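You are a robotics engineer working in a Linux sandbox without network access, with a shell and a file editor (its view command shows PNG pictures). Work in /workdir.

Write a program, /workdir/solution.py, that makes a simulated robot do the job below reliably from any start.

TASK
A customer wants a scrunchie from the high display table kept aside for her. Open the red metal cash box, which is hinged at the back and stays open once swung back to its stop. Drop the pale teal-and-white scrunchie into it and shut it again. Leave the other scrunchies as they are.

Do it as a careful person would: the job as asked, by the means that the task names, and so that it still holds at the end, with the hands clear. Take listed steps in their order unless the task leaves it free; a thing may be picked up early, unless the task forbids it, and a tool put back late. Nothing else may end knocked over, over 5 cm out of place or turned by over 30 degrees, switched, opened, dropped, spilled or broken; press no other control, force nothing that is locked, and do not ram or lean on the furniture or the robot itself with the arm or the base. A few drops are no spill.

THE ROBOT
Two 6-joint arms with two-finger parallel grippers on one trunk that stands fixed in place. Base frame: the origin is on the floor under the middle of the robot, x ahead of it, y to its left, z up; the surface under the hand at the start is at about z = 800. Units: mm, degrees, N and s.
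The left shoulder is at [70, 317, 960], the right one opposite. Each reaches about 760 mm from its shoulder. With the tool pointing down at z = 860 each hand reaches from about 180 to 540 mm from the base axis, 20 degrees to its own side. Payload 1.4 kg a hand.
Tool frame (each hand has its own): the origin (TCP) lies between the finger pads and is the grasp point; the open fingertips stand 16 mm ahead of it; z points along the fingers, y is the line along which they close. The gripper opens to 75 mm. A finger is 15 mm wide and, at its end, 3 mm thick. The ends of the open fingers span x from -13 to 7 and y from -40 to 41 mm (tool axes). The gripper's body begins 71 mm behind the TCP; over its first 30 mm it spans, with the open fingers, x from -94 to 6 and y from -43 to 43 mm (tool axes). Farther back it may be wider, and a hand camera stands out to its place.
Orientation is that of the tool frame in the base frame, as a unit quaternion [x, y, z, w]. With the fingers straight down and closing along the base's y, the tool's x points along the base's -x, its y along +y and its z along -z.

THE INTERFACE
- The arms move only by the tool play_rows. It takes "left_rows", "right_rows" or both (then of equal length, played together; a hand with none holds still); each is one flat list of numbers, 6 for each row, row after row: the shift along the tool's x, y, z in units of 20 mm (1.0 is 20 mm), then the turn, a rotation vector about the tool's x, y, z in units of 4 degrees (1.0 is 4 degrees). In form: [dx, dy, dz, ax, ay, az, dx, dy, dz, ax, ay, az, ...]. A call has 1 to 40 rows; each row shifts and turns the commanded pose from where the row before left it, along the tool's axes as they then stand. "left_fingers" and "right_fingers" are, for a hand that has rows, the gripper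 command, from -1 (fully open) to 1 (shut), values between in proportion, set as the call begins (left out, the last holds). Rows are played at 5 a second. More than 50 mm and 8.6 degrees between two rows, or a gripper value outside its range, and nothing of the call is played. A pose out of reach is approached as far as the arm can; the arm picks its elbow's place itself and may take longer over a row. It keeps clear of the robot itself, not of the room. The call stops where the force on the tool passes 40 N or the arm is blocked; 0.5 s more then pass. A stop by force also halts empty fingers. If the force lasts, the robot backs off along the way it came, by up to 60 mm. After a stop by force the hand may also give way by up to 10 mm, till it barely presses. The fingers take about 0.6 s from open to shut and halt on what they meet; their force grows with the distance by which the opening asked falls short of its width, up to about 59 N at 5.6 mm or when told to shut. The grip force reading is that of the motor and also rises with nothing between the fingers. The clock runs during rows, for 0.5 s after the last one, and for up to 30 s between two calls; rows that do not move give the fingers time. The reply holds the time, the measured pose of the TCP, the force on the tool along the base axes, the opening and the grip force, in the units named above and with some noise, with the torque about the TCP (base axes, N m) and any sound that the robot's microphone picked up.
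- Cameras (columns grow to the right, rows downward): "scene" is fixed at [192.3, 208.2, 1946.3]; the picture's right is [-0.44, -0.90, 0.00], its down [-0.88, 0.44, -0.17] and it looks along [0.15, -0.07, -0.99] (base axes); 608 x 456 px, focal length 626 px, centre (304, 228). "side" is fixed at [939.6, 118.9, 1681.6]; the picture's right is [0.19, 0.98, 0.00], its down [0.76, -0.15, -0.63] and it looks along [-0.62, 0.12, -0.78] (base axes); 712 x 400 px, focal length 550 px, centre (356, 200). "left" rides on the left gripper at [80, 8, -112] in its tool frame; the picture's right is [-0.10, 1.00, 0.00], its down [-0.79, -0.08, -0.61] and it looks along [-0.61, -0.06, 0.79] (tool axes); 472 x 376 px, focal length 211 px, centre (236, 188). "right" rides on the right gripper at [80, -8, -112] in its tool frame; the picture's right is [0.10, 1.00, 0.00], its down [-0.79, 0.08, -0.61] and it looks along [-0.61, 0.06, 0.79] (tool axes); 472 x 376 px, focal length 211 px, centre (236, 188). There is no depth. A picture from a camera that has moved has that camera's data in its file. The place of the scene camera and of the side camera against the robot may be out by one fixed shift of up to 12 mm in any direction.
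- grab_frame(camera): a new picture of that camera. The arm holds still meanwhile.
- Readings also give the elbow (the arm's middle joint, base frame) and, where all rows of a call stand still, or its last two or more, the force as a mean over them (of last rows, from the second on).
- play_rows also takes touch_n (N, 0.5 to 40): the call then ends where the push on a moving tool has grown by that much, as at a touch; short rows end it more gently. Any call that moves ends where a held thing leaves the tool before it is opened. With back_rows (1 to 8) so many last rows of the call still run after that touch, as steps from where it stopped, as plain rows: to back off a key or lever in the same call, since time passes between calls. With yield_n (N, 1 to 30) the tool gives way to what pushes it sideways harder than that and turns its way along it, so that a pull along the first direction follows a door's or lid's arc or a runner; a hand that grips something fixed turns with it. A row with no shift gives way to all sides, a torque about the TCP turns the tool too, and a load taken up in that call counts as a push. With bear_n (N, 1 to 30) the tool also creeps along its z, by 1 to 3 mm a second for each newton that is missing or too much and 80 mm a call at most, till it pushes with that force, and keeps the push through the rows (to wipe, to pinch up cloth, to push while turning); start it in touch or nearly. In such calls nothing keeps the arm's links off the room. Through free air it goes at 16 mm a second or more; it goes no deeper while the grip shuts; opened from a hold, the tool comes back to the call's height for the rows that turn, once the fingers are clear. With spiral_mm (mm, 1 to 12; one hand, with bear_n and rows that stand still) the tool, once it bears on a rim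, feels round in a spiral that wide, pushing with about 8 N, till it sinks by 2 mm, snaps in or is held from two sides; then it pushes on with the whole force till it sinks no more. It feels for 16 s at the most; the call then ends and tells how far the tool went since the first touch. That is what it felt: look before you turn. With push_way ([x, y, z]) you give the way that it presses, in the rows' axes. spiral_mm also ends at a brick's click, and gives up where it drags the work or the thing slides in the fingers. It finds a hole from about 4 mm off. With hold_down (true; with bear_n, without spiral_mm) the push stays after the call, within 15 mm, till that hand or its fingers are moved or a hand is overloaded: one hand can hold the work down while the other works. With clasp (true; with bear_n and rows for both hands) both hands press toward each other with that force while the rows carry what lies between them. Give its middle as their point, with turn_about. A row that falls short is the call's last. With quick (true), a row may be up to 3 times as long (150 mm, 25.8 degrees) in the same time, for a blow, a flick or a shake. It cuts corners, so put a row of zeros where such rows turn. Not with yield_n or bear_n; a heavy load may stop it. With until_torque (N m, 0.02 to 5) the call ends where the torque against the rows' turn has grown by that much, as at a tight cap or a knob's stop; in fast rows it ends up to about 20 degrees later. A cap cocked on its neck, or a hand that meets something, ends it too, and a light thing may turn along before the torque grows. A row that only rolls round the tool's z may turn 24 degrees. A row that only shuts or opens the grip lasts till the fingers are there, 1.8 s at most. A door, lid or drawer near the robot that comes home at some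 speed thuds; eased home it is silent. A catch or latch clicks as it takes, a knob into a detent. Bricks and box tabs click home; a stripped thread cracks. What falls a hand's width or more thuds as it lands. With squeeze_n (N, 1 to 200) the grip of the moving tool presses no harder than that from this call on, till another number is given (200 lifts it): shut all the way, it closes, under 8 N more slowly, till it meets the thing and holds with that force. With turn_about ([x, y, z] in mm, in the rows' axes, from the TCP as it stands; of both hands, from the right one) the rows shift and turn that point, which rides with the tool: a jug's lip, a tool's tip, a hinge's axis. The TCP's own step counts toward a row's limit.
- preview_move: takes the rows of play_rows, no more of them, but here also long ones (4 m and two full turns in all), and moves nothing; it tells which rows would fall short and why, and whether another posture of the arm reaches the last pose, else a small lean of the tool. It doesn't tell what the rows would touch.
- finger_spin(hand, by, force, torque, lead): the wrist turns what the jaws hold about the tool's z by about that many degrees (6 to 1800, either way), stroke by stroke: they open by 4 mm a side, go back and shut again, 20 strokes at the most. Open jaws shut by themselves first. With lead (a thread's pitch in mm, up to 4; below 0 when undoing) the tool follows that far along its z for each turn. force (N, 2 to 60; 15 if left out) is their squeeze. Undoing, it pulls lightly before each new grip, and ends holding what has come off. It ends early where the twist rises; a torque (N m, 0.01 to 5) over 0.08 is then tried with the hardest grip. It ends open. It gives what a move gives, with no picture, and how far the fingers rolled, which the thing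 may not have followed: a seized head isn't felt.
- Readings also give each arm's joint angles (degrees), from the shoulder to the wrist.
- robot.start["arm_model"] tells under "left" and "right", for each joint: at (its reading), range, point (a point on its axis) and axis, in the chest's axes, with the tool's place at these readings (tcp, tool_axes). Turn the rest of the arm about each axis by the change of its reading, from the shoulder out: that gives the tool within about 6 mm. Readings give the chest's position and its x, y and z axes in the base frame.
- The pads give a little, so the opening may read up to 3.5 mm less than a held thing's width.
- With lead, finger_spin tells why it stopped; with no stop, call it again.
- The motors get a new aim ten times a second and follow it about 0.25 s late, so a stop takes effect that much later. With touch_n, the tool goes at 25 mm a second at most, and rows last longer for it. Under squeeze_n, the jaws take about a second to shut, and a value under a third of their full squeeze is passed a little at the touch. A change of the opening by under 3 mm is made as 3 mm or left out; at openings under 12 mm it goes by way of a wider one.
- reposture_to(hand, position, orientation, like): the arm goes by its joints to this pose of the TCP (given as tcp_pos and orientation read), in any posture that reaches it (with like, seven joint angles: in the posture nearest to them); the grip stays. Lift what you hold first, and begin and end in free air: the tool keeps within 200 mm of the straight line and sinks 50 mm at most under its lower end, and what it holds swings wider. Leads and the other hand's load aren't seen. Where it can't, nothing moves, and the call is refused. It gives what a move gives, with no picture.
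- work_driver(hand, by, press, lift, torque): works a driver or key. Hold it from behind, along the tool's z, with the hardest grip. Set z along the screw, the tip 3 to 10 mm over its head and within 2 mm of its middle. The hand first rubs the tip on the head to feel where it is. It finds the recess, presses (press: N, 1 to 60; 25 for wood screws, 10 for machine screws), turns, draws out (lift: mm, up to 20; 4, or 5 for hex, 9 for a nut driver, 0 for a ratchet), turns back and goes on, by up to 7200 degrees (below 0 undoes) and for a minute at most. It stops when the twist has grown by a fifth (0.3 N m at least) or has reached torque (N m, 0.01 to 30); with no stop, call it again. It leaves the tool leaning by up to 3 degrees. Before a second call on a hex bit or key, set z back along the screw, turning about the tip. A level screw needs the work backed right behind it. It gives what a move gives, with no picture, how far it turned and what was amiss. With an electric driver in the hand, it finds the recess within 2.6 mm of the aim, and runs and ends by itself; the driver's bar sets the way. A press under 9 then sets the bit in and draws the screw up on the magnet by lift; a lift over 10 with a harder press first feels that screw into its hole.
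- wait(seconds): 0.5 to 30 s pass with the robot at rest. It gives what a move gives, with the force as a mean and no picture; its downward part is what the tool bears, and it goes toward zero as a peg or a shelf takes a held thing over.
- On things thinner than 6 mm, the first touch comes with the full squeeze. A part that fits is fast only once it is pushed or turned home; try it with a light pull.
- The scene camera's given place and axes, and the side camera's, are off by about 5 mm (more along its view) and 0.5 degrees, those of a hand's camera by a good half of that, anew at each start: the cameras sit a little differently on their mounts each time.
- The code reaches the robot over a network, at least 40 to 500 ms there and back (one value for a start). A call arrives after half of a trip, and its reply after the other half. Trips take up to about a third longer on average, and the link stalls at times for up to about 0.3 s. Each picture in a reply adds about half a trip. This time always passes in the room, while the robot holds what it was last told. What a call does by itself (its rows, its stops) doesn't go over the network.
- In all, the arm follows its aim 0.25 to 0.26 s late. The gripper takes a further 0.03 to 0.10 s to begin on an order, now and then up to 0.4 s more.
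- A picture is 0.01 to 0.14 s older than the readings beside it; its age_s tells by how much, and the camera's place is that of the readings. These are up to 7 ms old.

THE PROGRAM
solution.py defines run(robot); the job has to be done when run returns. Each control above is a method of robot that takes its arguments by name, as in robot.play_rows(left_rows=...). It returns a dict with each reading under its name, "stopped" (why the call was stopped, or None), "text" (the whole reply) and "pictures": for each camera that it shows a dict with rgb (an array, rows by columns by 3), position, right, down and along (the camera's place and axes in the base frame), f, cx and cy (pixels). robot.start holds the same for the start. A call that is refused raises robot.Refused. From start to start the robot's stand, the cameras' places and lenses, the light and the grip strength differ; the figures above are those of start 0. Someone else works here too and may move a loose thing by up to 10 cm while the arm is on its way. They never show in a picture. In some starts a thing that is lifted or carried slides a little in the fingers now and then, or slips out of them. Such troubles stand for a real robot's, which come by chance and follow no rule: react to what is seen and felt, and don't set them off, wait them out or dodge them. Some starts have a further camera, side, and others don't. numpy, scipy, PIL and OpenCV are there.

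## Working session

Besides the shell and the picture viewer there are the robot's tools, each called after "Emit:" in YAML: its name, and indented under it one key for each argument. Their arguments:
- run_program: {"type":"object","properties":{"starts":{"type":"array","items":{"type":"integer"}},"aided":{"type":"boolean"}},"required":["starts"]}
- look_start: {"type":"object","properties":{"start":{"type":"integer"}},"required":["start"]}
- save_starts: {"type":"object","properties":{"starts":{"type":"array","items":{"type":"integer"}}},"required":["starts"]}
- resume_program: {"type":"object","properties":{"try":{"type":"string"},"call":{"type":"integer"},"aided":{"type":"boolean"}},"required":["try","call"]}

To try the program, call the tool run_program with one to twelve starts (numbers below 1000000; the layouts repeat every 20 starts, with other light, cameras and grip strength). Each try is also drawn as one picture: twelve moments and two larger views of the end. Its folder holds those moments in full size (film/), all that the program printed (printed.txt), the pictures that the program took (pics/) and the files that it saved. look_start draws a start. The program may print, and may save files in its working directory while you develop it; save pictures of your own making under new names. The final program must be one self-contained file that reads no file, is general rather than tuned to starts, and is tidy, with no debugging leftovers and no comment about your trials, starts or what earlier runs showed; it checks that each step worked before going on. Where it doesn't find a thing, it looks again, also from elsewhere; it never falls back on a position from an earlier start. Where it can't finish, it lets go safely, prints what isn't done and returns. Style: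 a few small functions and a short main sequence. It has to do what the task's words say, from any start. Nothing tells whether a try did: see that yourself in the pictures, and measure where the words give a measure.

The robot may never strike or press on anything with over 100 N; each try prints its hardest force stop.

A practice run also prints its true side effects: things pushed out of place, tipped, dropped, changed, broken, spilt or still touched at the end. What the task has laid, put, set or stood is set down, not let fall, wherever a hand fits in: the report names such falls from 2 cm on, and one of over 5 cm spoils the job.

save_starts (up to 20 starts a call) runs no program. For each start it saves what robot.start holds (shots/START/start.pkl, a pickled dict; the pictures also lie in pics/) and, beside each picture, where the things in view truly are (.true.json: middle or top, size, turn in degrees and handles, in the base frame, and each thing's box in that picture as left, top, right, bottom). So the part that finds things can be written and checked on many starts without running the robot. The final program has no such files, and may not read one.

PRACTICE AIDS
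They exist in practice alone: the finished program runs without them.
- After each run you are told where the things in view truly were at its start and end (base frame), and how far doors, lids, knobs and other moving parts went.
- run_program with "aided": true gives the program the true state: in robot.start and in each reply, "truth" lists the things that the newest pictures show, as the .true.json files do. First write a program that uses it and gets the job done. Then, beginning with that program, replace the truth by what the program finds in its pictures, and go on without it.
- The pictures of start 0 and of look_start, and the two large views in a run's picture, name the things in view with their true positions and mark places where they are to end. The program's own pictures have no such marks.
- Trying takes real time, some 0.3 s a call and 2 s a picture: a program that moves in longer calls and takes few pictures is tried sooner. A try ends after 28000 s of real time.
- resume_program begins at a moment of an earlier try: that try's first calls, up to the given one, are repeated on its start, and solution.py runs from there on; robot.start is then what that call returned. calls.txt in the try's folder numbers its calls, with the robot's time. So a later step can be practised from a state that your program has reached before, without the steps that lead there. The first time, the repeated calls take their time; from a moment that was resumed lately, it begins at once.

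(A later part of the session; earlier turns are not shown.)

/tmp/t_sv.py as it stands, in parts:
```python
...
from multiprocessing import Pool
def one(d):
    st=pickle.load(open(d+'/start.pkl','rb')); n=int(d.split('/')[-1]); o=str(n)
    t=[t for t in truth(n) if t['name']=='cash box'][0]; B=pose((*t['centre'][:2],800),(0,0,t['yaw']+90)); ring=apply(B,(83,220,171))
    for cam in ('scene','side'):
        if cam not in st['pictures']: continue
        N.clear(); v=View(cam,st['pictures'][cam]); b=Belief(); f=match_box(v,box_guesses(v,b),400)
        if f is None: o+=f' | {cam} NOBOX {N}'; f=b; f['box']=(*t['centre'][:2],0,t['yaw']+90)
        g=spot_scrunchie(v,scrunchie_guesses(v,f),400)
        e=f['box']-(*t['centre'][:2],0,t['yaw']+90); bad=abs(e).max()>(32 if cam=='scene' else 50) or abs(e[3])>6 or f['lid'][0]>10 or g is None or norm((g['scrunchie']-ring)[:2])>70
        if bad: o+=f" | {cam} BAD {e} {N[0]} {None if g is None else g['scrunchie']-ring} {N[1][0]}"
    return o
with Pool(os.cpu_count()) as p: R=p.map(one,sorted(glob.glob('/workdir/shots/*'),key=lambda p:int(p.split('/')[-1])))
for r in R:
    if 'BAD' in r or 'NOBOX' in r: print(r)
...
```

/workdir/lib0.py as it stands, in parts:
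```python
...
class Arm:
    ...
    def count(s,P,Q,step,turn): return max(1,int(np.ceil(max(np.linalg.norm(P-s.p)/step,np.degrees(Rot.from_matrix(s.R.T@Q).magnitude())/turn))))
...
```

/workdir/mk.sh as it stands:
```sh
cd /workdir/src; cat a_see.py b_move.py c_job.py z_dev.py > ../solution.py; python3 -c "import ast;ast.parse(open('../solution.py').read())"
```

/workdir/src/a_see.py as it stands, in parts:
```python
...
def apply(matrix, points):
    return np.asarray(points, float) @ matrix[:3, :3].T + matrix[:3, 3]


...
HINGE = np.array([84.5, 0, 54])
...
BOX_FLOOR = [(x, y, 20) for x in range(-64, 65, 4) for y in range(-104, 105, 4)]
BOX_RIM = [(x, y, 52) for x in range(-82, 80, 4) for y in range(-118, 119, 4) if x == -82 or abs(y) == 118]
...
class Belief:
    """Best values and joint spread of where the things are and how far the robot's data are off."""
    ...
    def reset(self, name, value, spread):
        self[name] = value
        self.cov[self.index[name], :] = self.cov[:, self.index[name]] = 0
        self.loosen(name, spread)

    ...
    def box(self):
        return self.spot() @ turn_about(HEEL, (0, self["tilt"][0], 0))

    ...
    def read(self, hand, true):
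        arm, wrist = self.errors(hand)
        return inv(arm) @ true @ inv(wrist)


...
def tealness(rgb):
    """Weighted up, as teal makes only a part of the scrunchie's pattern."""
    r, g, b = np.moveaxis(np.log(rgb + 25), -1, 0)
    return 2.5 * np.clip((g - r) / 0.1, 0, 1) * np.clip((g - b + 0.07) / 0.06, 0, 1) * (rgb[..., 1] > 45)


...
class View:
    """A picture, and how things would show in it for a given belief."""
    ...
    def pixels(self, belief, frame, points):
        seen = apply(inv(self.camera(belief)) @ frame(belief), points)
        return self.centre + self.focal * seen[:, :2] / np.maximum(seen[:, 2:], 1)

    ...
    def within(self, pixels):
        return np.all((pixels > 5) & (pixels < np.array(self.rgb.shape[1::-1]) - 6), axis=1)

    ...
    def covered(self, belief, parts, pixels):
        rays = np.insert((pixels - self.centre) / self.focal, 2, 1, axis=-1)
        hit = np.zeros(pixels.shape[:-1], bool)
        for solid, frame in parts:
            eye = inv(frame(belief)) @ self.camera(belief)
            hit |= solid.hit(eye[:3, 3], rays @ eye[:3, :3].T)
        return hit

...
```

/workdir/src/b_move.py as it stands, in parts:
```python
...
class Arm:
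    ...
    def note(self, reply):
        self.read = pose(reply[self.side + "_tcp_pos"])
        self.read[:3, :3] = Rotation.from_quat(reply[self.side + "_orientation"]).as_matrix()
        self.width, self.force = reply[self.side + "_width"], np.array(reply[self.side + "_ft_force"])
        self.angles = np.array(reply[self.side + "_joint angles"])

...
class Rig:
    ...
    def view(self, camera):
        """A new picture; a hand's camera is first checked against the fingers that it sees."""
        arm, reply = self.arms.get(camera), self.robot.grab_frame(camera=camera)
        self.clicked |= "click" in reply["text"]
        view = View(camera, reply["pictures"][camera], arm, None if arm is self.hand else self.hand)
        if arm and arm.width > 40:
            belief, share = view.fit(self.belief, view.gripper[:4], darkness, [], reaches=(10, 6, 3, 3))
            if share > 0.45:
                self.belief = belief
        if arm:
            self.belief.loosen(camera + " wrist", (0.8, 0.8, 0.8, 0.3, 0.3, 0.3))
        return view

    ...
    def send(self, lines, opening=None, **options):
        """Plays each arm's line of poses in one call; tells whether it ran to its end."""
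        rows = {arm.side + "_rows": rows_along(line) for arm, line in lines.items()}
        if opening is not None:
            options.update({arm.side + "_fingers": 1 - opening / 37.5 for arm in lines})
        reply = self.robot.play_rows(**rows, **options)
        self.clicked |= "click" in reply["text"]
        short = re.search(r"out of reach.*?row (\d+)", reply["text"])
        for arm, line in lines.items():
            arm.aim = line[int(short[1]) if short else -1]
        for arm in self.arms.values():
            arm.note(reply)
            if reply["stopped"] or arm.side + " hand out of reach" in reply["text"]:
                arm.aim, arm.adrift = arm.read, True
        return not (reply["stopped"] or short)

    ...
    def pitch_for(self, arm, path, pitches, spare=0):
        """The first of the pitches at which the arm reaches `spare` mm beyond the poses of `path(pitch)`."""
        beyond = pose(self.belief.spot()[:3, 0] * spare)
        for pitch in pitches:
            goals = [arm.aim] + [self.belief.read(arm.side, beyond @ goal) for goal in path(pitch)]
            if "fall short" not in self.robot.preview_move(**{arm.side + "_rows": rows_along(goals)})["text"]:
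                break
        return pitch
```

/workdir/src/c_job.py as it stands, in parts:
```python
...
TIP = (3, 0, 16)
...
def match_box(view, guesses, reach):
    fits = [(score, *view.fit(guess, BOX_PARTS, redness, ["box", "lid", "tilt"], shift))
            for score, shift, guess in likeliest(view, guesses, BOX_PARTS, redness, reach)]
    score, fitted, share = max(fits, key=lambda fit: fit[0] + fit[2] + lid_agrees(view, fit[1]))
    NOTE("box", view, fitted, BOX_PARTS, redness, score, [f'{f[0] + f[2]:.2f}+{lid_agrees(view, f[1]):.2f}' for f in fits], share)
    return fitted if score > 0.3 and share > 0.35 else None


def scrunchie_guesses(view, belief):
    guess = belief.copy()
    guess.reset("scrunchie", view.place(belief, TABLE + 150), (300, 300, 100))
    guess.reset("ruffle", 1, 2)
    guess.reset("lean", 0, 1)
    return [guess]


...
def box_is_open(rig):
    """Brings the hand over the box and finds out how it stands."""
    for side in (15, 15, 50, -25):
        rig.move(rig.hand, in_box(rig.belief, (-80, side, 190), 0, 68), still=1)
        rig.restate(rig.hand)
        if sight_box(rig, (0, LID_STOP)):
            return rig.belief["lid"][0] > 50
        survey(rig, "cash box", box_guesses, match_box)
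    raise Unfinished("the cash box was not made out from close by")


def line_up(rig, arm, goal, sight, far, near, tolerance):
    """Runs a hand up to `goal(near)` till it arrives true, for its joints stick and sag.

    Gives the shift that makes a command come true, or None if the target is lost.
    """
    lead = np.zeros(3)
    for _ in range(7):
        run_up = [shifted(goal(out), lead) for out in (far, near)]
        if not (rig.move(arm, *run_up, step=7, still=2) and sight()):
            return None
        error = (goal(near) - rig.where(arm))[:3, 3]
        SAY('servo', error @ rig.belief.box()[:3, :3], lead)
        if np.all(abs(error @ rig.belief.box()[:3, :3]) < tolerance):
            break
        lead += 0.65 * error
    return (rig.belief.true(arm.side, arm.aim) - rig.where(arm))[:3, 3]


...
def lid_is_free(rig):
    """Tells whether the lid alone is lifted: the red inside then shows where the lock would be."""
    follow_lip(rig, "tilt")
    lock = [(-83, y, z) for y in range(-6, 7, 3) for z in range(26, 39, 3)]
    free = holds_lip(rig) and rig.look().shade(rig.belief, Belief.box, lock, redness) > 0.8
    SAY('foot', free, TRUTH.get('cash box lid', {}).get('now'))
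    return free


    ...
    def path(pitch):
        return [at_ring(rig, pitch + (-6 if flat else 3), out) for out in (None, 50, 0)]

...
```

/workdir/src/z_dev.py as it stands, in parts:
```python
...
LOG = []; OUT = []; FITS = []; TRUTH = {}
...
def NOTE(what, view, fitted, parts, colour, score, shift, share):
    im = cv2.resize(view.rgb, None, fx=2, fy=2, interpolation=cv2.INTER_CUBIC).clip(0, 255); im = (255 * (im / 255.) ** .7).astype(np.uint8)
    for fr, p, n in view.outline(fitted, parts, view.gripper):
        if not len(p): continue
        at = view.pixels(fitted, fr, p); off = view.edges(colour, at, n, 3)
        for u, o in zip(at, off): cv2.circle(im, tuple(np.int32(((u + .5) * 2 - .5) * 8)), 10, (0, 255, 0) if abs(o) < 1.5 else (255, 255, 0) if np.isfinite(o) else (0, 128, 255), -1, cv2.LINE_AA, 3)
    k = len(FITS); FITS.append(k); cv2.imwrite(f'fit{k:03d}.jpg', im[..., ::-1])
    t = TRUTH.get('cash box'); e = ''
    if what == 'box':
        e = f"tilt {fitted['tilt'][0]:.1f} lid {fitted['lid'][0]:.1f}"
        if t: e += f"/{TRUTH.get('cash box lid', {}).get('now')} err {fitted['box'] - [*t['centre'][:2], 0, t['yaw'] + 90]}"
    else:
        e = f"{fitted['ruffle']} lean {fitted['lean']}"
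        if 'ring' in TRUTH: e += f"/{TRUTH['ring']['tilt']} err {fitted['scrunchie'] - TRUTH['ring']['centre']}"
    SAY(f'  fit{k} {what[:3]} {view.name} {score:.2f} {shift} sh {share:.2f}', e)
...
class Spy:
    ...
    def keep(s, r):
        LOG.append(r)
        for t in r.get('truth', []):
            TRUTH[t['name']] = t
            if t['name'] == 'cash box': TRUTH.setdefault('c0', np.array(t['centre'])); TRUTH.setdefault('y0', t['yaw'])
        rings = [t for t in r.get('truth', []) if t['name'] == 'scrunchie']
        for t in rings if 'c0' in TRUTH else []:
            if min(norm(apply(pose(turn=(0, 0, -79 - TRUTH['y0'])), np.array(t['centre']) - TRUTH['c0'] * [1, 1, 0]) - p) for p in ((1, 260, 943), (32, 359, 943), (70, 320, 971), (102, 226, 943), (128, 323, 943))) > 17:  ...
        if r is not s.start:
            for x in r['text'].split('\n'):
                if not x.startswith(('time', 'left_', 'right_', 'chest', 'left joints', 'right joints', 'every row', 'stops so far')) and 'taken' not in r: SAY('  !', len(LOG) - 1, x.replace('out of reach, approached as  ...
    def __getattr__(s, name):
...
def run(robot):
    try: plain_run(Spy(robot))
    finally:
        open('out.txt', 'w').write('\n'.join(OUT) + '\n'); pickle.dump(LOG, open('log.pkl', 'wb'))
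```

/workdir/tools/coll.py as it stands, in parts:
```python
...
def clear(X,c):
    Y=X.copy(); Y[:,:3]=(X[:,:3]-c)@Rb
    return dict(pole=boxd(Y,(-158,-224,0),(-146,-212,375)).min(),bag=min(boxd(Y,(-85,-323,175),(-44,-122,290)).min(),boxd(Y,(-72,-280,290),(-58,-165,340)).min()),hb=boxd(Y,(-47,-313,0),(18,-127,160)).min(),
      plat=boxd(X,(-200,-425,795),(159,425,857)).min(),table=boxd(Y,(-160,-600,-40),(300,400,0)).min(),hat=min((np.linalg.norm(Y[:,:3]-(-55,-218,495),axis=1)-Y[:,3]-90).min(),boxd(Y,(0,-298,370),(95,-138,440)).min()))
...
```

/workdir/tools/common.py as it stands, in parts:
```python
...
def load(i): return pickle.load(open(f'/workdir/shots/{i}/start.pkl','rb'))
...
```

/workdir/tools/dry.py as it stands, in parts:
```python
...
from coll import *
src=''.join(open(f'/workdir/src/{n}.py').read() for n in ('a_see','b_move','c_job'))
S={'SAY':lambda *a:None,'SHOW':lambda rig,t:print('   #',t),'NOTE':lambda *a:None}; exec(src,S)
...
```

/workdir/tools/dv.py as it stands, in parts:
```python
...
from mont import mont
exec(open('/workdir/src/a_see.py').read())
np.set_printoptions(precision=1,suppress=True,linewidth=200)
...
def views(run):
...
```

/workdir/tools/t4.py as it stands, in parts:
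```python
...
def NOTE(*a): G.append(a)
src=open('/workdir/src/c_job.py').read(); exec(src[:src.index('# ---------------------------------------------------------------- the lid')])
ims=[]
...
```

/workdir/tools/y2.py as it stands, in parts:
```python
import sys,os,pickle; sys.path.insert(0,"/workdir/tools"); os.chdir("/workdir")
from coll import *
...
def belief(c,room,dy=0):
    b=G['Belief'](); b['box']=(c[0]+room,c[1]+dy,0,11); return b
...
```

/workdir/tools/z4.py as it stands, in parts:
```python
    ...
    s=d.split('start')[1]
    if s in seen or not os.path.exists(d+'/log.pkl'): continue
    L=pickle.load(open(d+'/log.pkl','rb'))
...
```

```bash
cd /workdir; cat > /tmp/t_inb.py <<'E'
import sys; sys.path.insert(0,'/workdir/tools')
import pickle,numpy as np,glob
src=open('/workdir/src/a_see.py').read()+open('/workdir/src/b_move.py').read()+open('/workdir/src/c_job.py').read()
def NOTE(*a): pass
exec(src)
D=pickle.load(open('/tmp/views.pkl','rb')); out=[]
for s,(run,st,keep) in sorted(D.items()):
    if 'truth' not in st: continue
    t0=[t for t in st['truth'] if t['name']=='cash box'][0]; side='right' if t0['centre'][1]<0 else 'left'; arm=Arm(side,st); n=0
    for i,c,p,r in keep:
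        if c!=side: continue
        T={t['name']:t for t in r.get('truth',[])}
        if 'cash box' not in T or T.get('cash box lid',{}).get('now',0)<100: continue
        t=T['cash box']; b=Belief(); b.reset('box',(*t['centre'][:2],0,t['yaw']+90),(2,2,2,1)); b.reset('lid',105,1); arm.note(r)
        tip=apply(inv(b.box())@arm.read,TIP)
        if norm(tip-(-80,15,190))>45 or arm.width<40: continue
        ring=[x for x in r['truth'] if x['name']=='scrunchie' and x['centre'][2]<860 and norm(np.subtract(x['centre'],t['centre'])[:2])<110]
        v=View(side,p,arm); f=match_box(v,[b],60)
        if f is None: continue
        got=[]
        for part in (BOX_FLOOR,BOX_RIM):
            at=v.pixels(f,Belief.box,part).astype(np.float32); seen=v.within(at)&~v.covered(f,v.gripper,at); got.append(cv2.remap(v.rgb,at[None],None,cv2.INTER_LINEAR)[0][seen])
        out.append((s,bool(ring),*got)); n+=1
        if n>=2: break
pickle.dump(out,open('/tmp/inb.pkl','wb')); print(len(out),sum(o[1] for o in out))
E
time python3 /tmp/t_inb.py; cat > /tmp/t_inb2.py <<'E'
import pickle,numpy as np
O=pickle.load(open('/tmp/inb.pkl','rb')); c=lambda x:np.clip(x,0,1)
def A(r,g,b): return 2.5*c((g-r)/.1)*c((g-b+.07)/.06)
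def mk(g0,dg,w0,dw,k=0,top=2.5):
    def f(r,g,b):
        w=(r-b)/2; gn=g-(r+b)/2
        return top*c((gn-g0-k*abs(w))/dg)*c((w0-w)/dw)
    return f
C={'A':A,'B2':mk(.02,.08,.17,.1),'B4':mk(.01,.08,.18,.1,.25),'B6':mk(.015,.08,.18,.1,.15)}
for cast in ((0,0),(.06,0),(.12,0),(-.06,0),(-.12,0),(0,.04),(0,-.04)):
    gain=np.exp([cast[0],cast[1],-cast[0]]); print(cast)
    for n,f in C.items():
        def sh(px):
            rgb=np.minimum(px*gain,255); return ((f(*np.log(rgb+25).T)*(rgb[:,1]>45)).sum()+.1)/(len(px)+.2)
        a=np.array([(o[1],sh(o[2]),sh(o[3])) for o in O]); y=a[:,0]>0
        print(f'  {n} with ring {np.sort(a[y,1])[:4].round(3)} med {np.median(a[y,1]):.3f} | without {np.sort(a[~y,1])[-3:].round(3)} | rim {np.sort(a[:,2])[-3:].round(3)}')
E
python3 /tmp/t_inb2.py
```

```text
51 46
(0, 0)
  A with ring [0.085 0.088 0.125 0.127] med 0.170 | without [0. 0. 0.] | rim [0.001 0.001 0.001]
  B2 with ring [0.123 0.131 0.163 0.165] med 0.205 | without [0. 0. 0.] | rim [0.001 0.001 0.001]
  B4 with ring [0.119 0.126 0.159 0.161] med 0.199 | without [0. 0. 0.] | rim [0.001 0.001 0.001]
  B6 with ring [0.118 0.126 0.159 0.162] med 0.200 | without [0. 0. 0.] | rim [0.001 0.001 0.001]
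(0.06, 0)
  A with ring [0.043 0.047 0.084 0.085] med 0.135 | without [0. 0. 0.] | rim [0.001 0.001 0.001]
  B2 with ring [0.104 0.11  0.146 0.147] med 0.187 | without [0. 0. 0.] | rim [0.001 0.001 0.001]
  B4 with ring [0.092 0.097 0.137 0.139] med 0.179 | without [0. 0. 0.] | rim [0.001 0.001 0.001]
  B6 with ring [0.096 0.102 0.141 0.143] med 0.184 | without [0. 0. 0.] | rim [0.001 0.001 0.001]
(0.12, 0)
  A with ring [0.019 0.021 0.041 0.042] med 0.094 | without [0. 0. 0.] | rim [0.001 0.001 0.001]
  B2 with ring [0.07  0.074 0.102 0.104] med 0.150 | without [0. 0. 0.] | rim [0.001 0.001 0.001]
  B4 with ring [0.061 0.064 0.103 0.104] med 0.149 | without [0. 0. 0.] | rim [0.001 0.001 0.001]
  B6 with ring [0.066 0.07  0.107 0.108] med 0.153 | without [0. 0. 0.] | rim [0.001 0.001 0.001]
(-0.06, 0)
  A with ring [0.139 0.144 0.161 0.163] med 0.206 | without [0. 0. 0.] | rim [0.001 0.001 0.001]
  B2 with ring [0.129 0.138 0.167 0.17 ] med 0.209 | without [0. 0. 0.] | rim [0.001 0.001 0.001]
  B4 with ring [0.131 0.14  0.154 0.17 ] med 0.213 | without [0. 0. 0.] | rim [0.001 0.001 0.001]
  B6 with ring [0.128 0.136 0.161 0.167] med 0.210 | without [0. 0. 0.] | rim [0.001 0.001 0.001]
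(-0.12, 0)
  A with ring [0.095 0.169 0.18  0.194] med 0.232 | without [0. 0. 0.] | rim [0.001 0.001 0.001]
  B2 with ring [0.13  0.139 0.168 0.171] med 0.209 | without [0. 0. 0.] | rim [0.001 0.001 0.001]
  B4 with ring [0.122 0.124 0.131 0.163] med 0.204 | without [0. 0. 0.] | rim [0.001 0.001 0.001]
  B6 with ring [0.123 0.131 0.144 0.164] med 0.206 | without [0. 0. 0.] | rim [0.001 0.001 0.001]
(0, 0.04)
  A with ring [0.122 0.125 0.152 0.153] med 0.194 | without [0. 0. 0.] | rim [0.001 0.001 0.001]
  B2 with ring [0.203 0.205 0.206 0.215] med 0.254 | without [0. 0. 0.] | rim [0.001 0.001 0.001]
  B4 with ring [0.19  0.196 0.198 0.2  ] med 0.242 | without [0. 0. 0.] | rim [0.001 0.001 0.001]
  B6 with ring [0.195 0.199 0.201 0.205] med 0.247 | without [0. 0. 0.] | rim [0.001 0.001 0.001]
(0, -0.04)
  A with ring [0.054 0.059 0.094 0.1  ] med 0.146 | without [0. 0. 0.] | rim [0.001 0.001 0.001]
  B2 with ring [0.058 0.063 0.107 0.115] med 0.154 | without [0. 0. 0.] | rim [0.001 0.001 0.001]
  B4 with ring [0.059 0.064 0.106 0.11 ] med 0.158 | without [0. 0. 0.] | rim [0.001 0.001 0.001]
  B6 with ring [0.057 0.062 0.107 0.109] med 0.155 | without [0. 0. 0.] | rim [0.001 0.001 0.001]
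real	0m34.881s
user	0m39.364s
sys	0m1.467s
```

```bash
cd /workdir/src; python3 - <<'E'
def rep(f,a,b):
    s=open(f).read(); assert s.count(a)==1,(f,a,s.count(a)); open(f,'w').write(s.replace(a,b))
rep('a_see.py','''    """Weighted up, as teal makes only a part of the scrunchie's pattern."""
    r, g, b = np.moveaxis(np.log(rgb + 25), -1, 0)
    return 2.5 * np.clip((g - r) / 0.1, 0, 1) * np.clip((g - b + 0.07) / 0.06, 0, 1) * (rgb[..., 1] > 45)
''','''    """Green without yellow, in warm or cool light; weighted up, as the scrunchie is partly white."""
    r, g, b = np.moveaxis(np.log(rgb + 25), -1, 0)
    green, warm = g - (r + b) / 2, (r - b) / 2
    return (2.5 * np.clip((green - 0.015 - 0.15 * abs(warm)) / 0.08, 0, 1)
            * np.clip((0.18 - warm) / 0.1, 0, 1) * (rgb[..., 1] > 45))
''')
s=open('/tmp/t_sv.py').read()
s=s.replace("N.clear(); v=View(cam,st['pictures'][cam]);","N.clear(); v=View(cam,st['pictures'][cam]); v.rgb=np.minimum(v.rgb*np.exp([CAST,0,-CAST]),255).astype(np.float32);")
s=s.replace("def one(d):","CAST=float(sys.argv[1]); STEP=int(sys.argv[2])\ndef one(d):").replace("int(p.split('/')[-1])))\nfor r","int(p.split('/')[-1]))[::STEP])\nfor r")
open('/tmp/t_sv2.py','w').write(s)
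E
export OMP_NUM_THREADS=1 OPENBLAS_NUM_THREADS=1; time python3 /tmp/t_sv2.py 0 1; time python3 /tmp/t_sv2.py 0.1 2
```

```text
0 | side BAD [16. 10.  2.  0.] (0.7, 0.67) [ 14.  10. -17.] 0.7
1 | side BAD [16. -6.  1. -1.] (0.73, 0.56) [  4. -10. -26.] 0.53
6 | side BAD [ 14. -24.   1.  -1.] (0.79, 0.71) [  4. -24. -25.] 0.82
10 | side BAD [23. -0.  0.  0.] (0.75, 0.76) [ 20.  -1. -20.] 0.95
13 | side BAD [-19.   3.   1.   0.] (0.73, 0.63) [-29.  -2. -30.] 0.97
17 | side BAD [ 24. -22.   2.  -2.] (0.73, 0.71) [ 14. -23. -26.] 0.84
18 | side BAD [ 7. -3. -2.  1.] (0.6, 0.7) [-24. -88. -50.] 0.55
19 | side BAD [-6. 25.  0.  1.] (0.82, 0.7) [-11.  26. -19.] 0.97
26 | side BAD [-11.  -8.  -1.   0.] (0.58, 0.7) [-25. -75. -50.] 0.67
27 | side BAD [-10.  -8.  -2.  -0.] (0.52, 0.67) [-19. -96. -54.] 0.42
30 | side BAD [-30.  10.   1.   0.] (0.68, 0.54) [-43.   8. -30.] 0.87
31 | side BAD [-24. -18.  -1.  -1.] (0.82, 0.76) [-28. -11. -23.] 0.82
55 | side BAD [-109.  -44.   -4.   88.] (0.52, 0.41) [-122.  -74.  -55.] 0.53
155 | side BAD [-7. -5.  0.  0.] (0.73, 0.81) [-81.  18. -39.] 0.93
175 | side BAD [-35. -31.  -4.  -0.] (0.68, 0.54) [-50. -68. -46.] 0.53
1000 | side BAD [11.  6.  1.  0.] (0.76, 0.72) [  6.   7. -18.] 0.8
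1007 | side BAD [  5. -63.  -5.   0.] (0.61, 0.63) [  56. -114.  -50.] 0.43
1010 | side BAD [ 6. 12.  1.  2.] (0.78, 0.55) [ -1.  12. -21.] 0.87
1011 | side BAD [-39.  -8.   1.  -0.] (0.82, 0.72) [-32.  -8. -17.] 0.88
1016 | side BAD [  3. -55.  -3.   3.] (0.6, 0.55) [ 20. -45. -17.] 1.02
1017 | side BAD [-0. -3.  1. -0.] (0.79, 0.76) [-15.   1. -26.] 0.83
1018 | side BAD [-7. -5.  1.  1.] (0.8, 0.76) [-20.  -4. -27.] 0.98
1019 | side BAD [18. -9.  1. -0.] (0.71, 0.7) [ -1. -15. -27.] 0.87
2000 | side BAD [ 19. -20.   1.  -1.] (0.76, 0.77) [  4. -25. -26.] 0.51
2007 | side BAD [-34.   0.   1.  -0.] (0.82, 0.68) [-29. -12. -17.] 1.01
2016 | side BAD [-26.  -3.   1.   0.] (0.83, 0.72) [-24.  -7. -17.] 0.94
2018 | side BAD [ 23. -11.   1.  -5.] (0.67, 0.39) [  7.  -4. -24.] 0.8
4015 | side BAD [ -5. -12.  -1.   0.] (0.66, 0.72) [-76.   6. -45.] 0.92
78
6 | side BAD [ 14. -24.   1.  -1.] (0.79, 0.71) [  4. -24. -25.] 0.72
10 | side BAD [23. -0.  0.  0.] (0.72, 0.76) [ 20.  -1. -20.] 0.82
17 | side BAD [ 24. -22.   2.  -2.] (0.72, 0.7) [ 14. -23. -26.] 0.78
19 | side BAD [-5. 26.  0.  1.] (0.79, 0.7) [-10.  27. -19.] 0.8
26 | side BAD [-10.  -8.  -1.   0.] (0.54, 0.7) [-25. -75. -50.] 0.66
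30 | side BAD [-30.   7.   0.   0.] (0.66, 0.53) [-39.   2. -30.] 0.75
34 | side NOBOX [(0.7, 0.34)]
55 | side BAD [-3.  9. -1.  0.] (0.5, 0.65) [-77. -22. -53.] 0.66
155 | side BAD [-7. -5.  0.  0.] (0.71, 0.8) [-80.  18. -39.] 0.88
1007 | side BAD [  4. -53.  -5.  -0.] (0.63, 0.53) [  15. -448.   -6.] 0.49
1011 | side BAD [-39.  -8.   1.  -0.] (0.8, 0.7) [-31.  -1. -17.] 0.93
1016 | side BAD [  3. -53.  -3.   3.] (0.58, 0.55) [ 21. -44. -17.] 0.82
1018 | side BAD [-6. -5.  1.  1.] (0.8, 0.76) [-20.  -4. -27.] 0.93
2000 | side BAD [ 18. -21.   1.  -1.] (0.74, 0.78) [ 13. -24. -26.] 0.53
2007 | side BAD [-33.   1.   1.  -0.] (0.8, 0.67) [-28. -12. -17.] 0.88
4015 | side BAD [ -5. -12.  -1.   0.] (0.64, 0.71) [-76.   6. -45.] 0.8
39
real	2m17.127s
user	3m51.676s
sys	0m6.243s

real	1m5.727s
user	1m55.924s
sys	0m3.662s
```

```bash
cd /workdir; cat > tools/replay.py <<'E'
# replays a logged run with tinted pictures: python3 replay.py dir warm green gain
import sys,pickle,re,os,tempfile,numpy as np
d=os.path.abspath(sys.argv[1]); warm,green,gain=map(float,sys.argv[2:5])
L=pickle.load(open(d+'/log.pkl','rb')); names=[l.split()[3] for l in open(d+'/calls.txt') if re.match(r'\d+ [\d.]+ s \w+',l)]
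G=np.exp([warm,green,-warm])*gain
for r in L:
    for p in r.get('pictures',{}).values(): p['rgb']=np.minimum(p['rgb']*G,255).astype(np.uint8)
class Div(BaseException): pass
class R:
    class Refused(Exception): pass
    start=L[0]; k=0
    def __getattr__(s,n):
        def call(**kw):
            if n=='preview_move' and (s.k>=len(names) or names[s.k]!=n): return {'text':'every row'}
            while n!='preview_move' and s.k<len(names) and names[s.k]=='preview_move': s.k+=1
            if s.k>=len(names) or names[s.k]!=n: raise Div(f'diverged at {s.k+1}/{len(names)}: {n}')
            s.k+=1; return L[s.k]
        return call
os.chdir(tempfile.mkdtemp())
src=''.join(open(f'/workdir/src/{n}.py').read() for n in ('a_see','b_move','c_job','z_dev')).replace("pickle.dump(LOG, open('log.pkl', 'wb'))","").replace("cv2.imwrite(f'fit{k:03d}.jpg', im[..., ::-1])","pass")
if os.environ.get('LOOSE'): src=src.replace("if np.all(abs(error @ rig.belief.box()[:3, :3]) < tolerance):","if NEXT():")
S={'NEXT':lambda:not(names[rob.k]=='play_rows' and names[rob.k+1]=='grab_frame')}; exec(src,S); rob=R()
try: S['run'](rob)
except Div as e: S['OUT'].append(str(e))
print('\n'.join(S['OUT']))
E
export OMP_NUM_THREADS=1 OPENBLAS_NUM_THREADS=1 LOOSE=1; head -3 runs/070_start2/calls.txt; (time python3 tools/replay.py runs/070_start2 0 0 1 > /tmp/r0.txt) 2>&1 | grep real & python3 tools/replay.py runs/070_start2 0.15 0 1 > /tmp/r1.txt; wait; paste <(grep -E "fit|foot|in box|div|servo" /tmp/r0.txt | sed -E 's/ +/ /g' | cut -c1-110 | awk '{printf "%-110s\n",$0}') <(grep -E "fit|foot|in box|div|servo" /tmp/r1.txt | sed -E 's/ +/ /g'| cut -c1-110)
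```

```text
1 2.1 s play_rows
2 3.1 s play_rows
3 3.4 s grab_frame
real	0m29.586s
 fit0 box scene 0.79 ['1.71+1.00', '1.58+1.00'] sh 0.91 tilt 0.0 lid 0.2/-0.0 err [ 14. -11.2 -0.7 -1.3]      	 fit0 box scene 0.79 ['1.68+1.00', '1.56+1.00'] sh 0.89 tilt 0.0 lid 0.3/-0.0 err [ 14.9 -11.4 -0.9 -1.2]
 fit1 box side 0.87 ['1.85+0.86'] sh 0.98 tilt -0.0 lid -0.1/-0.0 err [ 9.3 -2.2 -0.9 -0.5]                   	 fit1 box side 0.86 ['1.83+0.89'] sh 0.97 tilt -0.0 lid 0.0/-0.0 err [ 9.6 -2.6 -1.2 -0.5]
 fit2 box left 0.51 ['1.20+1.00', '0.63+0.01'] sh 0.69 tilt 0.0 lid 0.1/-0.0 err [ 2.2 -4.2 -1.3 -0.2]        	 fit2 box left 0.51 ['1.24+1.00', '0.74+0.01'] sh 0.73 tilt 0.0 lid 0.4/-0.0 err [ 2.5 -5.3 -1.6 -0.1]
 fit3 box left 0.75 [ 4 -4] sh 0.91 tilt 0.0 lid 0.6/-0.0 err [ 0.5 -2.8 -1.8 -0.5]                           	 fit3 box left 0.82 [ 4 -4] sh 0.86 tilt 0.0 lid 0.9/-0.0 err [ 1.8 -2.9 -2. -0.5]
 fit4 box left 0.81 [0 0] sh 0.77 tilt 0.0 lid 0.3/-0.0 err [ 0.1 -2.8 -1.4 -0.1]                             	 fit4 box left 0.80 [0 0] sh 0.73 tilt 0.0 lid 0.4/-0.0 err [ 0.3 -3.2 -1.6 -0.3]
servo [ 6. -3.4 1.9] [0. 0. 0.]                                                                               	servo [ 6.1 -3.3 2. ] [0. 0. 0.]
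 fit5 box left 0.79 [0 0] sh 0.95 tilt 0.0 lid 0.3/-0.0 err [ 0.5 -1.9 -1.4 0.1]                              	 fit5 box left 0.77 [0 0] sh 0.86 tilt 0.0 lid 0.5/-0.0 err [ 0.9 -2.2 -1.6 -0.1]
servo [-0.4 1.3 0.3] [ 4.3 -1.4 1.2]                                                                          	servo [-0.3 1.5 0.3] [ 4.3 -1.4 1.3]
 fit6 box left 0.82 [0 0] sh 0.82 tilt 0.0 lid 0.4/-0.0 err [ 0.4 -2. -1.5 0.2]                               	 fit6 box left 0.82 [0 0] sh 0.82 tilt 0.0 lid 0.5/-0.0 err [ 0.8 -2.4 -1.7 -0.1]
servo [ 0.3 -0.9 0.4] [ 3.9 -0.7 1.4]                                                                         	servo [ 0.5 -0.9 0.6] [ 3.9 -0.5 1.5]
foot False 0.1                                                                                                	foot False 0.1
 fit7 box right 0.84 [4 0] sh 1.00 tilt 10.2 lid 0.0/0.1 err [-5.7 -1.1 -0.5 -0.4]                            	 fit7 box right 0.84 [4 0] sh 1.00 tilt 10.2 lid 0.0/0.1 err [-5.1 -1.1 -0.8 -0.6]
 fit8 box right 0.73 [0 0] sh 0.84 tilt 10.2 lid 0.0/0.1 err [-6.5 -1.2 0.3 -0.5]                             	 fit8 box right 0.74 [0 0] sh 0.89 tilt 10.2 lid 0.0/0.1 err [-5. -1.4 0.2 -0.7]
servo [ 1.5 1.9 -1.5] [0. 0. 0.]                                                                              	servo [ 3. 1.3 -1. ] [0. 0. 0.]
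foot False 0.1                                                                                                	foot False 0.1
foot False 0.2                                                                                                	foot False 0.2
foot False 0.2                                                                                                	foot False 0.2
foot False 0.2                                                                                                	foot False 0.2
foot False 0.2                                                                                                	foot False 0.2
foot True 14.3                                                                                                	foot True 14.3
foot True 19.6                                                                                                	foot True 19.6
 fit9 box left 0.61 ['1.28+0.07', '1.47+1.00'] sh 0.86 tilt 0.0 lid 105.2/105.0 err [ 1.4 -3.9 0.1 0.3]       	diverged at 67/117: grab_frame
 fit10 scr scene 1.02 [-188 -56] sh 0.00 [1.] lean [0. 0.]/1 err [ 2.1 -16.6 -7.8]                            	
 fit11 scr side 0.94 [8 4] sh 0.00 [1.] lean [0. 0.]/1 err [ 5.6 -3.1 -4.8]                                   	
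 fit12 scr left 1.09 [ 4 16] sh 0.00 [1.] lean [0. 0.]/1 err [8.8 0.3 6.4]                                    	
 fit13 scr left 1.08 [-4 0] sh 0.00 [1.] lean [0. 0.]/1 err [ 9.4 -0.9 5.7]                                   	
 fit14 scr left 1.09 0.98 0.96 0.97 0.79 0.96 0.97 0.96 sh 0.98 [1.3] lean [-0.4 -0.8]/1 err [9.8 0.3 5. ]    	
 fit15 scr left 0.94 0.95 sh 0.95 [1.2] lean [-0.6 -0.9]/1 err [8.3 0.4 5. ]                                  	
servo [-2.6 0.8 0.8] [0. 0. 0.]                                                                               	
 fit16 box left 0.57 ['1.45+0.71'] sh 0.89 tilt 0.0 lid 106.4/105.0 err [ 2.9 -2.1 0.4 -1.2]                  	
 fit17 box left 0.52 ['1.01+0.00', '1.44+1.00'] sh 0.92 tilt 0.0 lid 105.7/105.0 err [ 2.3 -3.7 0.4 -1.2]     	
in box 0.231 0.001                                                                                            	
 fit18 box left 0.54 ['1.01+0.00', '1.44+1.00'] sh 0.90 tilt 0.0 lid 105.7/105.0 err [ 2.6 -4. 0.4 -1.2]      	
 fit19 box left 0.51 ['1.27+0.99'] sh 0.76 tilt 0.0 lid 104.4/105.0 err [-1. -0.5 0. -2.7]                    	
 fit20 box left 0.69 ['1.43+0.99', '0.72+0.01'] sh 0.74 tilt 0.0 lid 0.7/-0.0 err [ 1.1 -3.6 0. -2.4]         	
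```

```bash
cd /workdir; python3 - <<'E'
s=open('tools/replay.py').read()
s=s.replace("S={'NEXT'","if os.environ.get('LOOSE'): src=src.replace('np.all(np.abs([*off[:2, 3], apply(off, HINGE)[1]]) < (12, 6, 5))','NEXT2()').replace('np.all(abs(error) < (12, 12, 3))','NEXT3()')\nS={'NEXT2':lambda:names[rob.k]=='preview_move','NEXT3':lambda:names[rob.k]=='grab_frame','NEXT'")
open('tools/replay.py','w').write(s)
E
cat > /tmp/rp.sh <<'E'
export OMP_NUM_THREADS=1 OPENBLAS_NUM_THREADS=1 LOOSE=1
python3 /workdir/tools/replay.py /workdir/runs/$1 $2 $3 $4 2>&1 | python3 -c "
import sys,re
o=[]
for l in sys.stdin:
    m=re.match(r' *fit\d+ (\w+) (\w+) ([-\d.]+) .* sh ([-\d.]+)',l)
    if m: o.append(m[1][0]+m[2][:2]+m[3][-3:]+('/'+m[4][-2:] if m[4]!='0.00' else '')); last=l
    elif l.startswith('foot'): o.append(l.split()[1][0])
    elif l.startswith('grip'): o.append(re.sub(' +',' ',last[last.index('lean'):].strip()))
    elif l.startswith(('in box','div','Done','Not','Trace')): o.append(l.strip())
print('$*:',' '.join(o))
"
E
for r in 070_start2 070_start5 069_start155; do for c in "0 0 1" "0.15 0 1" "-0.12 0 1" "0 -0.04 0.6" "0 0.04 1.4"; do echo "$r $c"; done; done | xargs -P2 -L1 sh /tmp/rp.sh
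```

```text
070_start2 0 0 1: Done. bsc.79/91 bsi.87/98 ble.51/69 ble.75/91 ble.81/77 ble.79/95 ble.82/82 F bri.84/00 bri.73/84 F F F F F T T ble.61/86 ssc.02 ssi.94 sle.09 sle.08 sle.09/98 sle.94/95 lean [-0.6 -0.9]/1 err [8.3 0.4 5. ] ble.57/89 ble.52/92 in box 0.231 0.001 ble.54/90 ble.51/76 ble.69/74
070_start2 0.15 0 1: Done. bsc.79/89 bsi.86/97 ble.51/73 ble.82/86 ble.80/73 ble.77/86 ble.82/82 F bri.84/00 bri.74/89 F F F F F T T ble.61/89 ssc.85 ssi.76 sle.69 sle.76 sle.76/98 sle.69/93 lean [-0.5 -0.9]/1 err [9.4 0.2 4.8] ble.56/91 ble.52/92 in box 0.161 0.001 ble.53/92 ble.51/76 ble.68/74
070_start2 0 -0.04 0.6: bsc.79/93 bsi.83/99 ble.49/76 ble.82/86 ble.79/86 ble.78/91 ble.81/82 diverged at 25/117: grab_frame
070_start2 0 0.04 1.4: bsc.68/80 bsi.82/93 ble.50/71 ble.82/86 ble.78/86 ble.78/95 ble.82/82 diverged at 25/117: grab_frame
070_start2 -0.12 0 1: Done. bsc.74/79 bsi.86/96 ble.52/73 ble.79/91 ble.80/77 ble.83/86 ble.84/77 F bri.86/00 bri.75/95 F F F F F T T ble.60/82 ssc.03 ssi.87 sle.22 sle.17 sle.17/97 sle.08/94 lean [-0.5 -0.8]/1 err [8.7 0.2 5.5] ble.56/87 ble.53/82 in box 0.250 0.001 ble.55/83 ble.52/74 ble.66/69
070_start5 0 0 1: Done. bsc.87/77 bsi.76/77 ble.66/75 ble.76/00 ble.82/95 F bri.78/00 bri.69/79 F F F F F F F F F F T T ble.64/90 ssc.87 ssi.90 sle.83 sle.82 sle.87/98 sle.85/97 lean [-0.7 -0.8]/1 err [4.7 1.8 6.4] ble.60/86 ble.55/90 in box 0.184 0.001 ble.56/90 ble.58/79 ble.69/73
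070_start5 0.15 0 1: Done. bsc.85/77 bsi.74/75 ble.65/74 ble.74/00 ble.81/95 F bri.75/95 bri.65/79 F F F F F F F F F F T T ble.64/90 ssc.51 ssi.83 sle.61 sle.64 sle.60/98 sle.57/97 lean [-0.6 -0.9]/1 err [5.9 2. 7.7] ble.60/83 ble.54/89 in box 0.091 0.001 ble.55/90 ble.59/72 ble.68/71
070_start5 -0.12 0 1: Done. bsc.88/78 bsi.79/85 ble.68/71 ble.80/00 ble.85/95 F bri.87/95 bri.72/79 F F F F F F F F F F T T ble.65/88 ssc.90 ssi.06 sle.02 sle.93 sle.96/97 sle.94/96 lean [-0.6 -0.8]/1 err [-0. 3.8 6.2] ble.60/84 ble.58/85 in box 0.204 0.001 ble.58/88 ble.59/78 ble.68/69
070_start5 0 -0.04 0.6: Done. bsc.82/77 bsi.74/81 ble.66/75 ble.73/00 ble.78/00 F bri.78/86 bri.63/61 F F F F F F F F F F T T ble.61/90 ssc.42 ssi.54 sle.53 sle.55 sle.54/93 sle.49/91 lean [-3.2 3.2]/1 err [-2.7 2.7 7.1] ble.60/86 ble.52/89 in box 0.087 0.001 ble.54/90 ble.51/84 ble.67/75
069_start155 0 0 1: bsc.79/95 bsi.78/84 bri.76/72 bri.83/95 bri.84/00 bri.86/95 bri.88/00 F ble.75/82 ble.65/88 ble.66/89 F F T T diverged at 75/147: grab_frame
070_start5 0 0.04 1.4: Done. bsc.87/75 bsi.74/66 ble.61/68 ble.75/00 ble.81/00 F bri.81/91 bri.69/74 F F F F F F F F F F T T ble.65/89 ssc.94 ssi.59 sle.89 sle.78 sle.82/93 sle.89/93 lean [-0.5 -1. ]/1 err [3.6 2.7 6.6] ble.60/85 ble.57/86 in box 0.229 0.001 ble.58/89 ble.60/70 ble.62/65
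069_start155 0.15 0 1: bsc.79/95 bsi.77/84 bri.76/74 bri.84/95 bri.83/00 bri.86/95 bri.88/00 F ble.76/86 ble.69/83 ble.65/83 F F T T diverged at 75/147: grab_frame
069_start155 -0.12 0 1: bsc.81/97 bsi.79/82 bri.72/63 bri.86/95 bri.86/00 bri.86/95 bri.88/00 F ble.77/91 ble.71/89 ble.68/89 F F T T diverged at 75/147: grab_frame
069_start155 0 0.04 1.4: bsc.81/94 bsi.77/83 bri.68/59 bri.81/95 bri.86/00 bri.86/95 bri.89/00 diverged at 23/147: play_rows
069_start155 0 -0.04 0.6: bsc.76/97 bsi.77/85 bri.76/78 bri.80/91 bri.82/95 bri.84/95 bri.85/95 F ble.78/86 ble.73/94 ble.70/95 F F T T diverged at 75/147: grab_frame
```

```bash
cd /workdir; sh mk.sh
```

```text
(no output)
```

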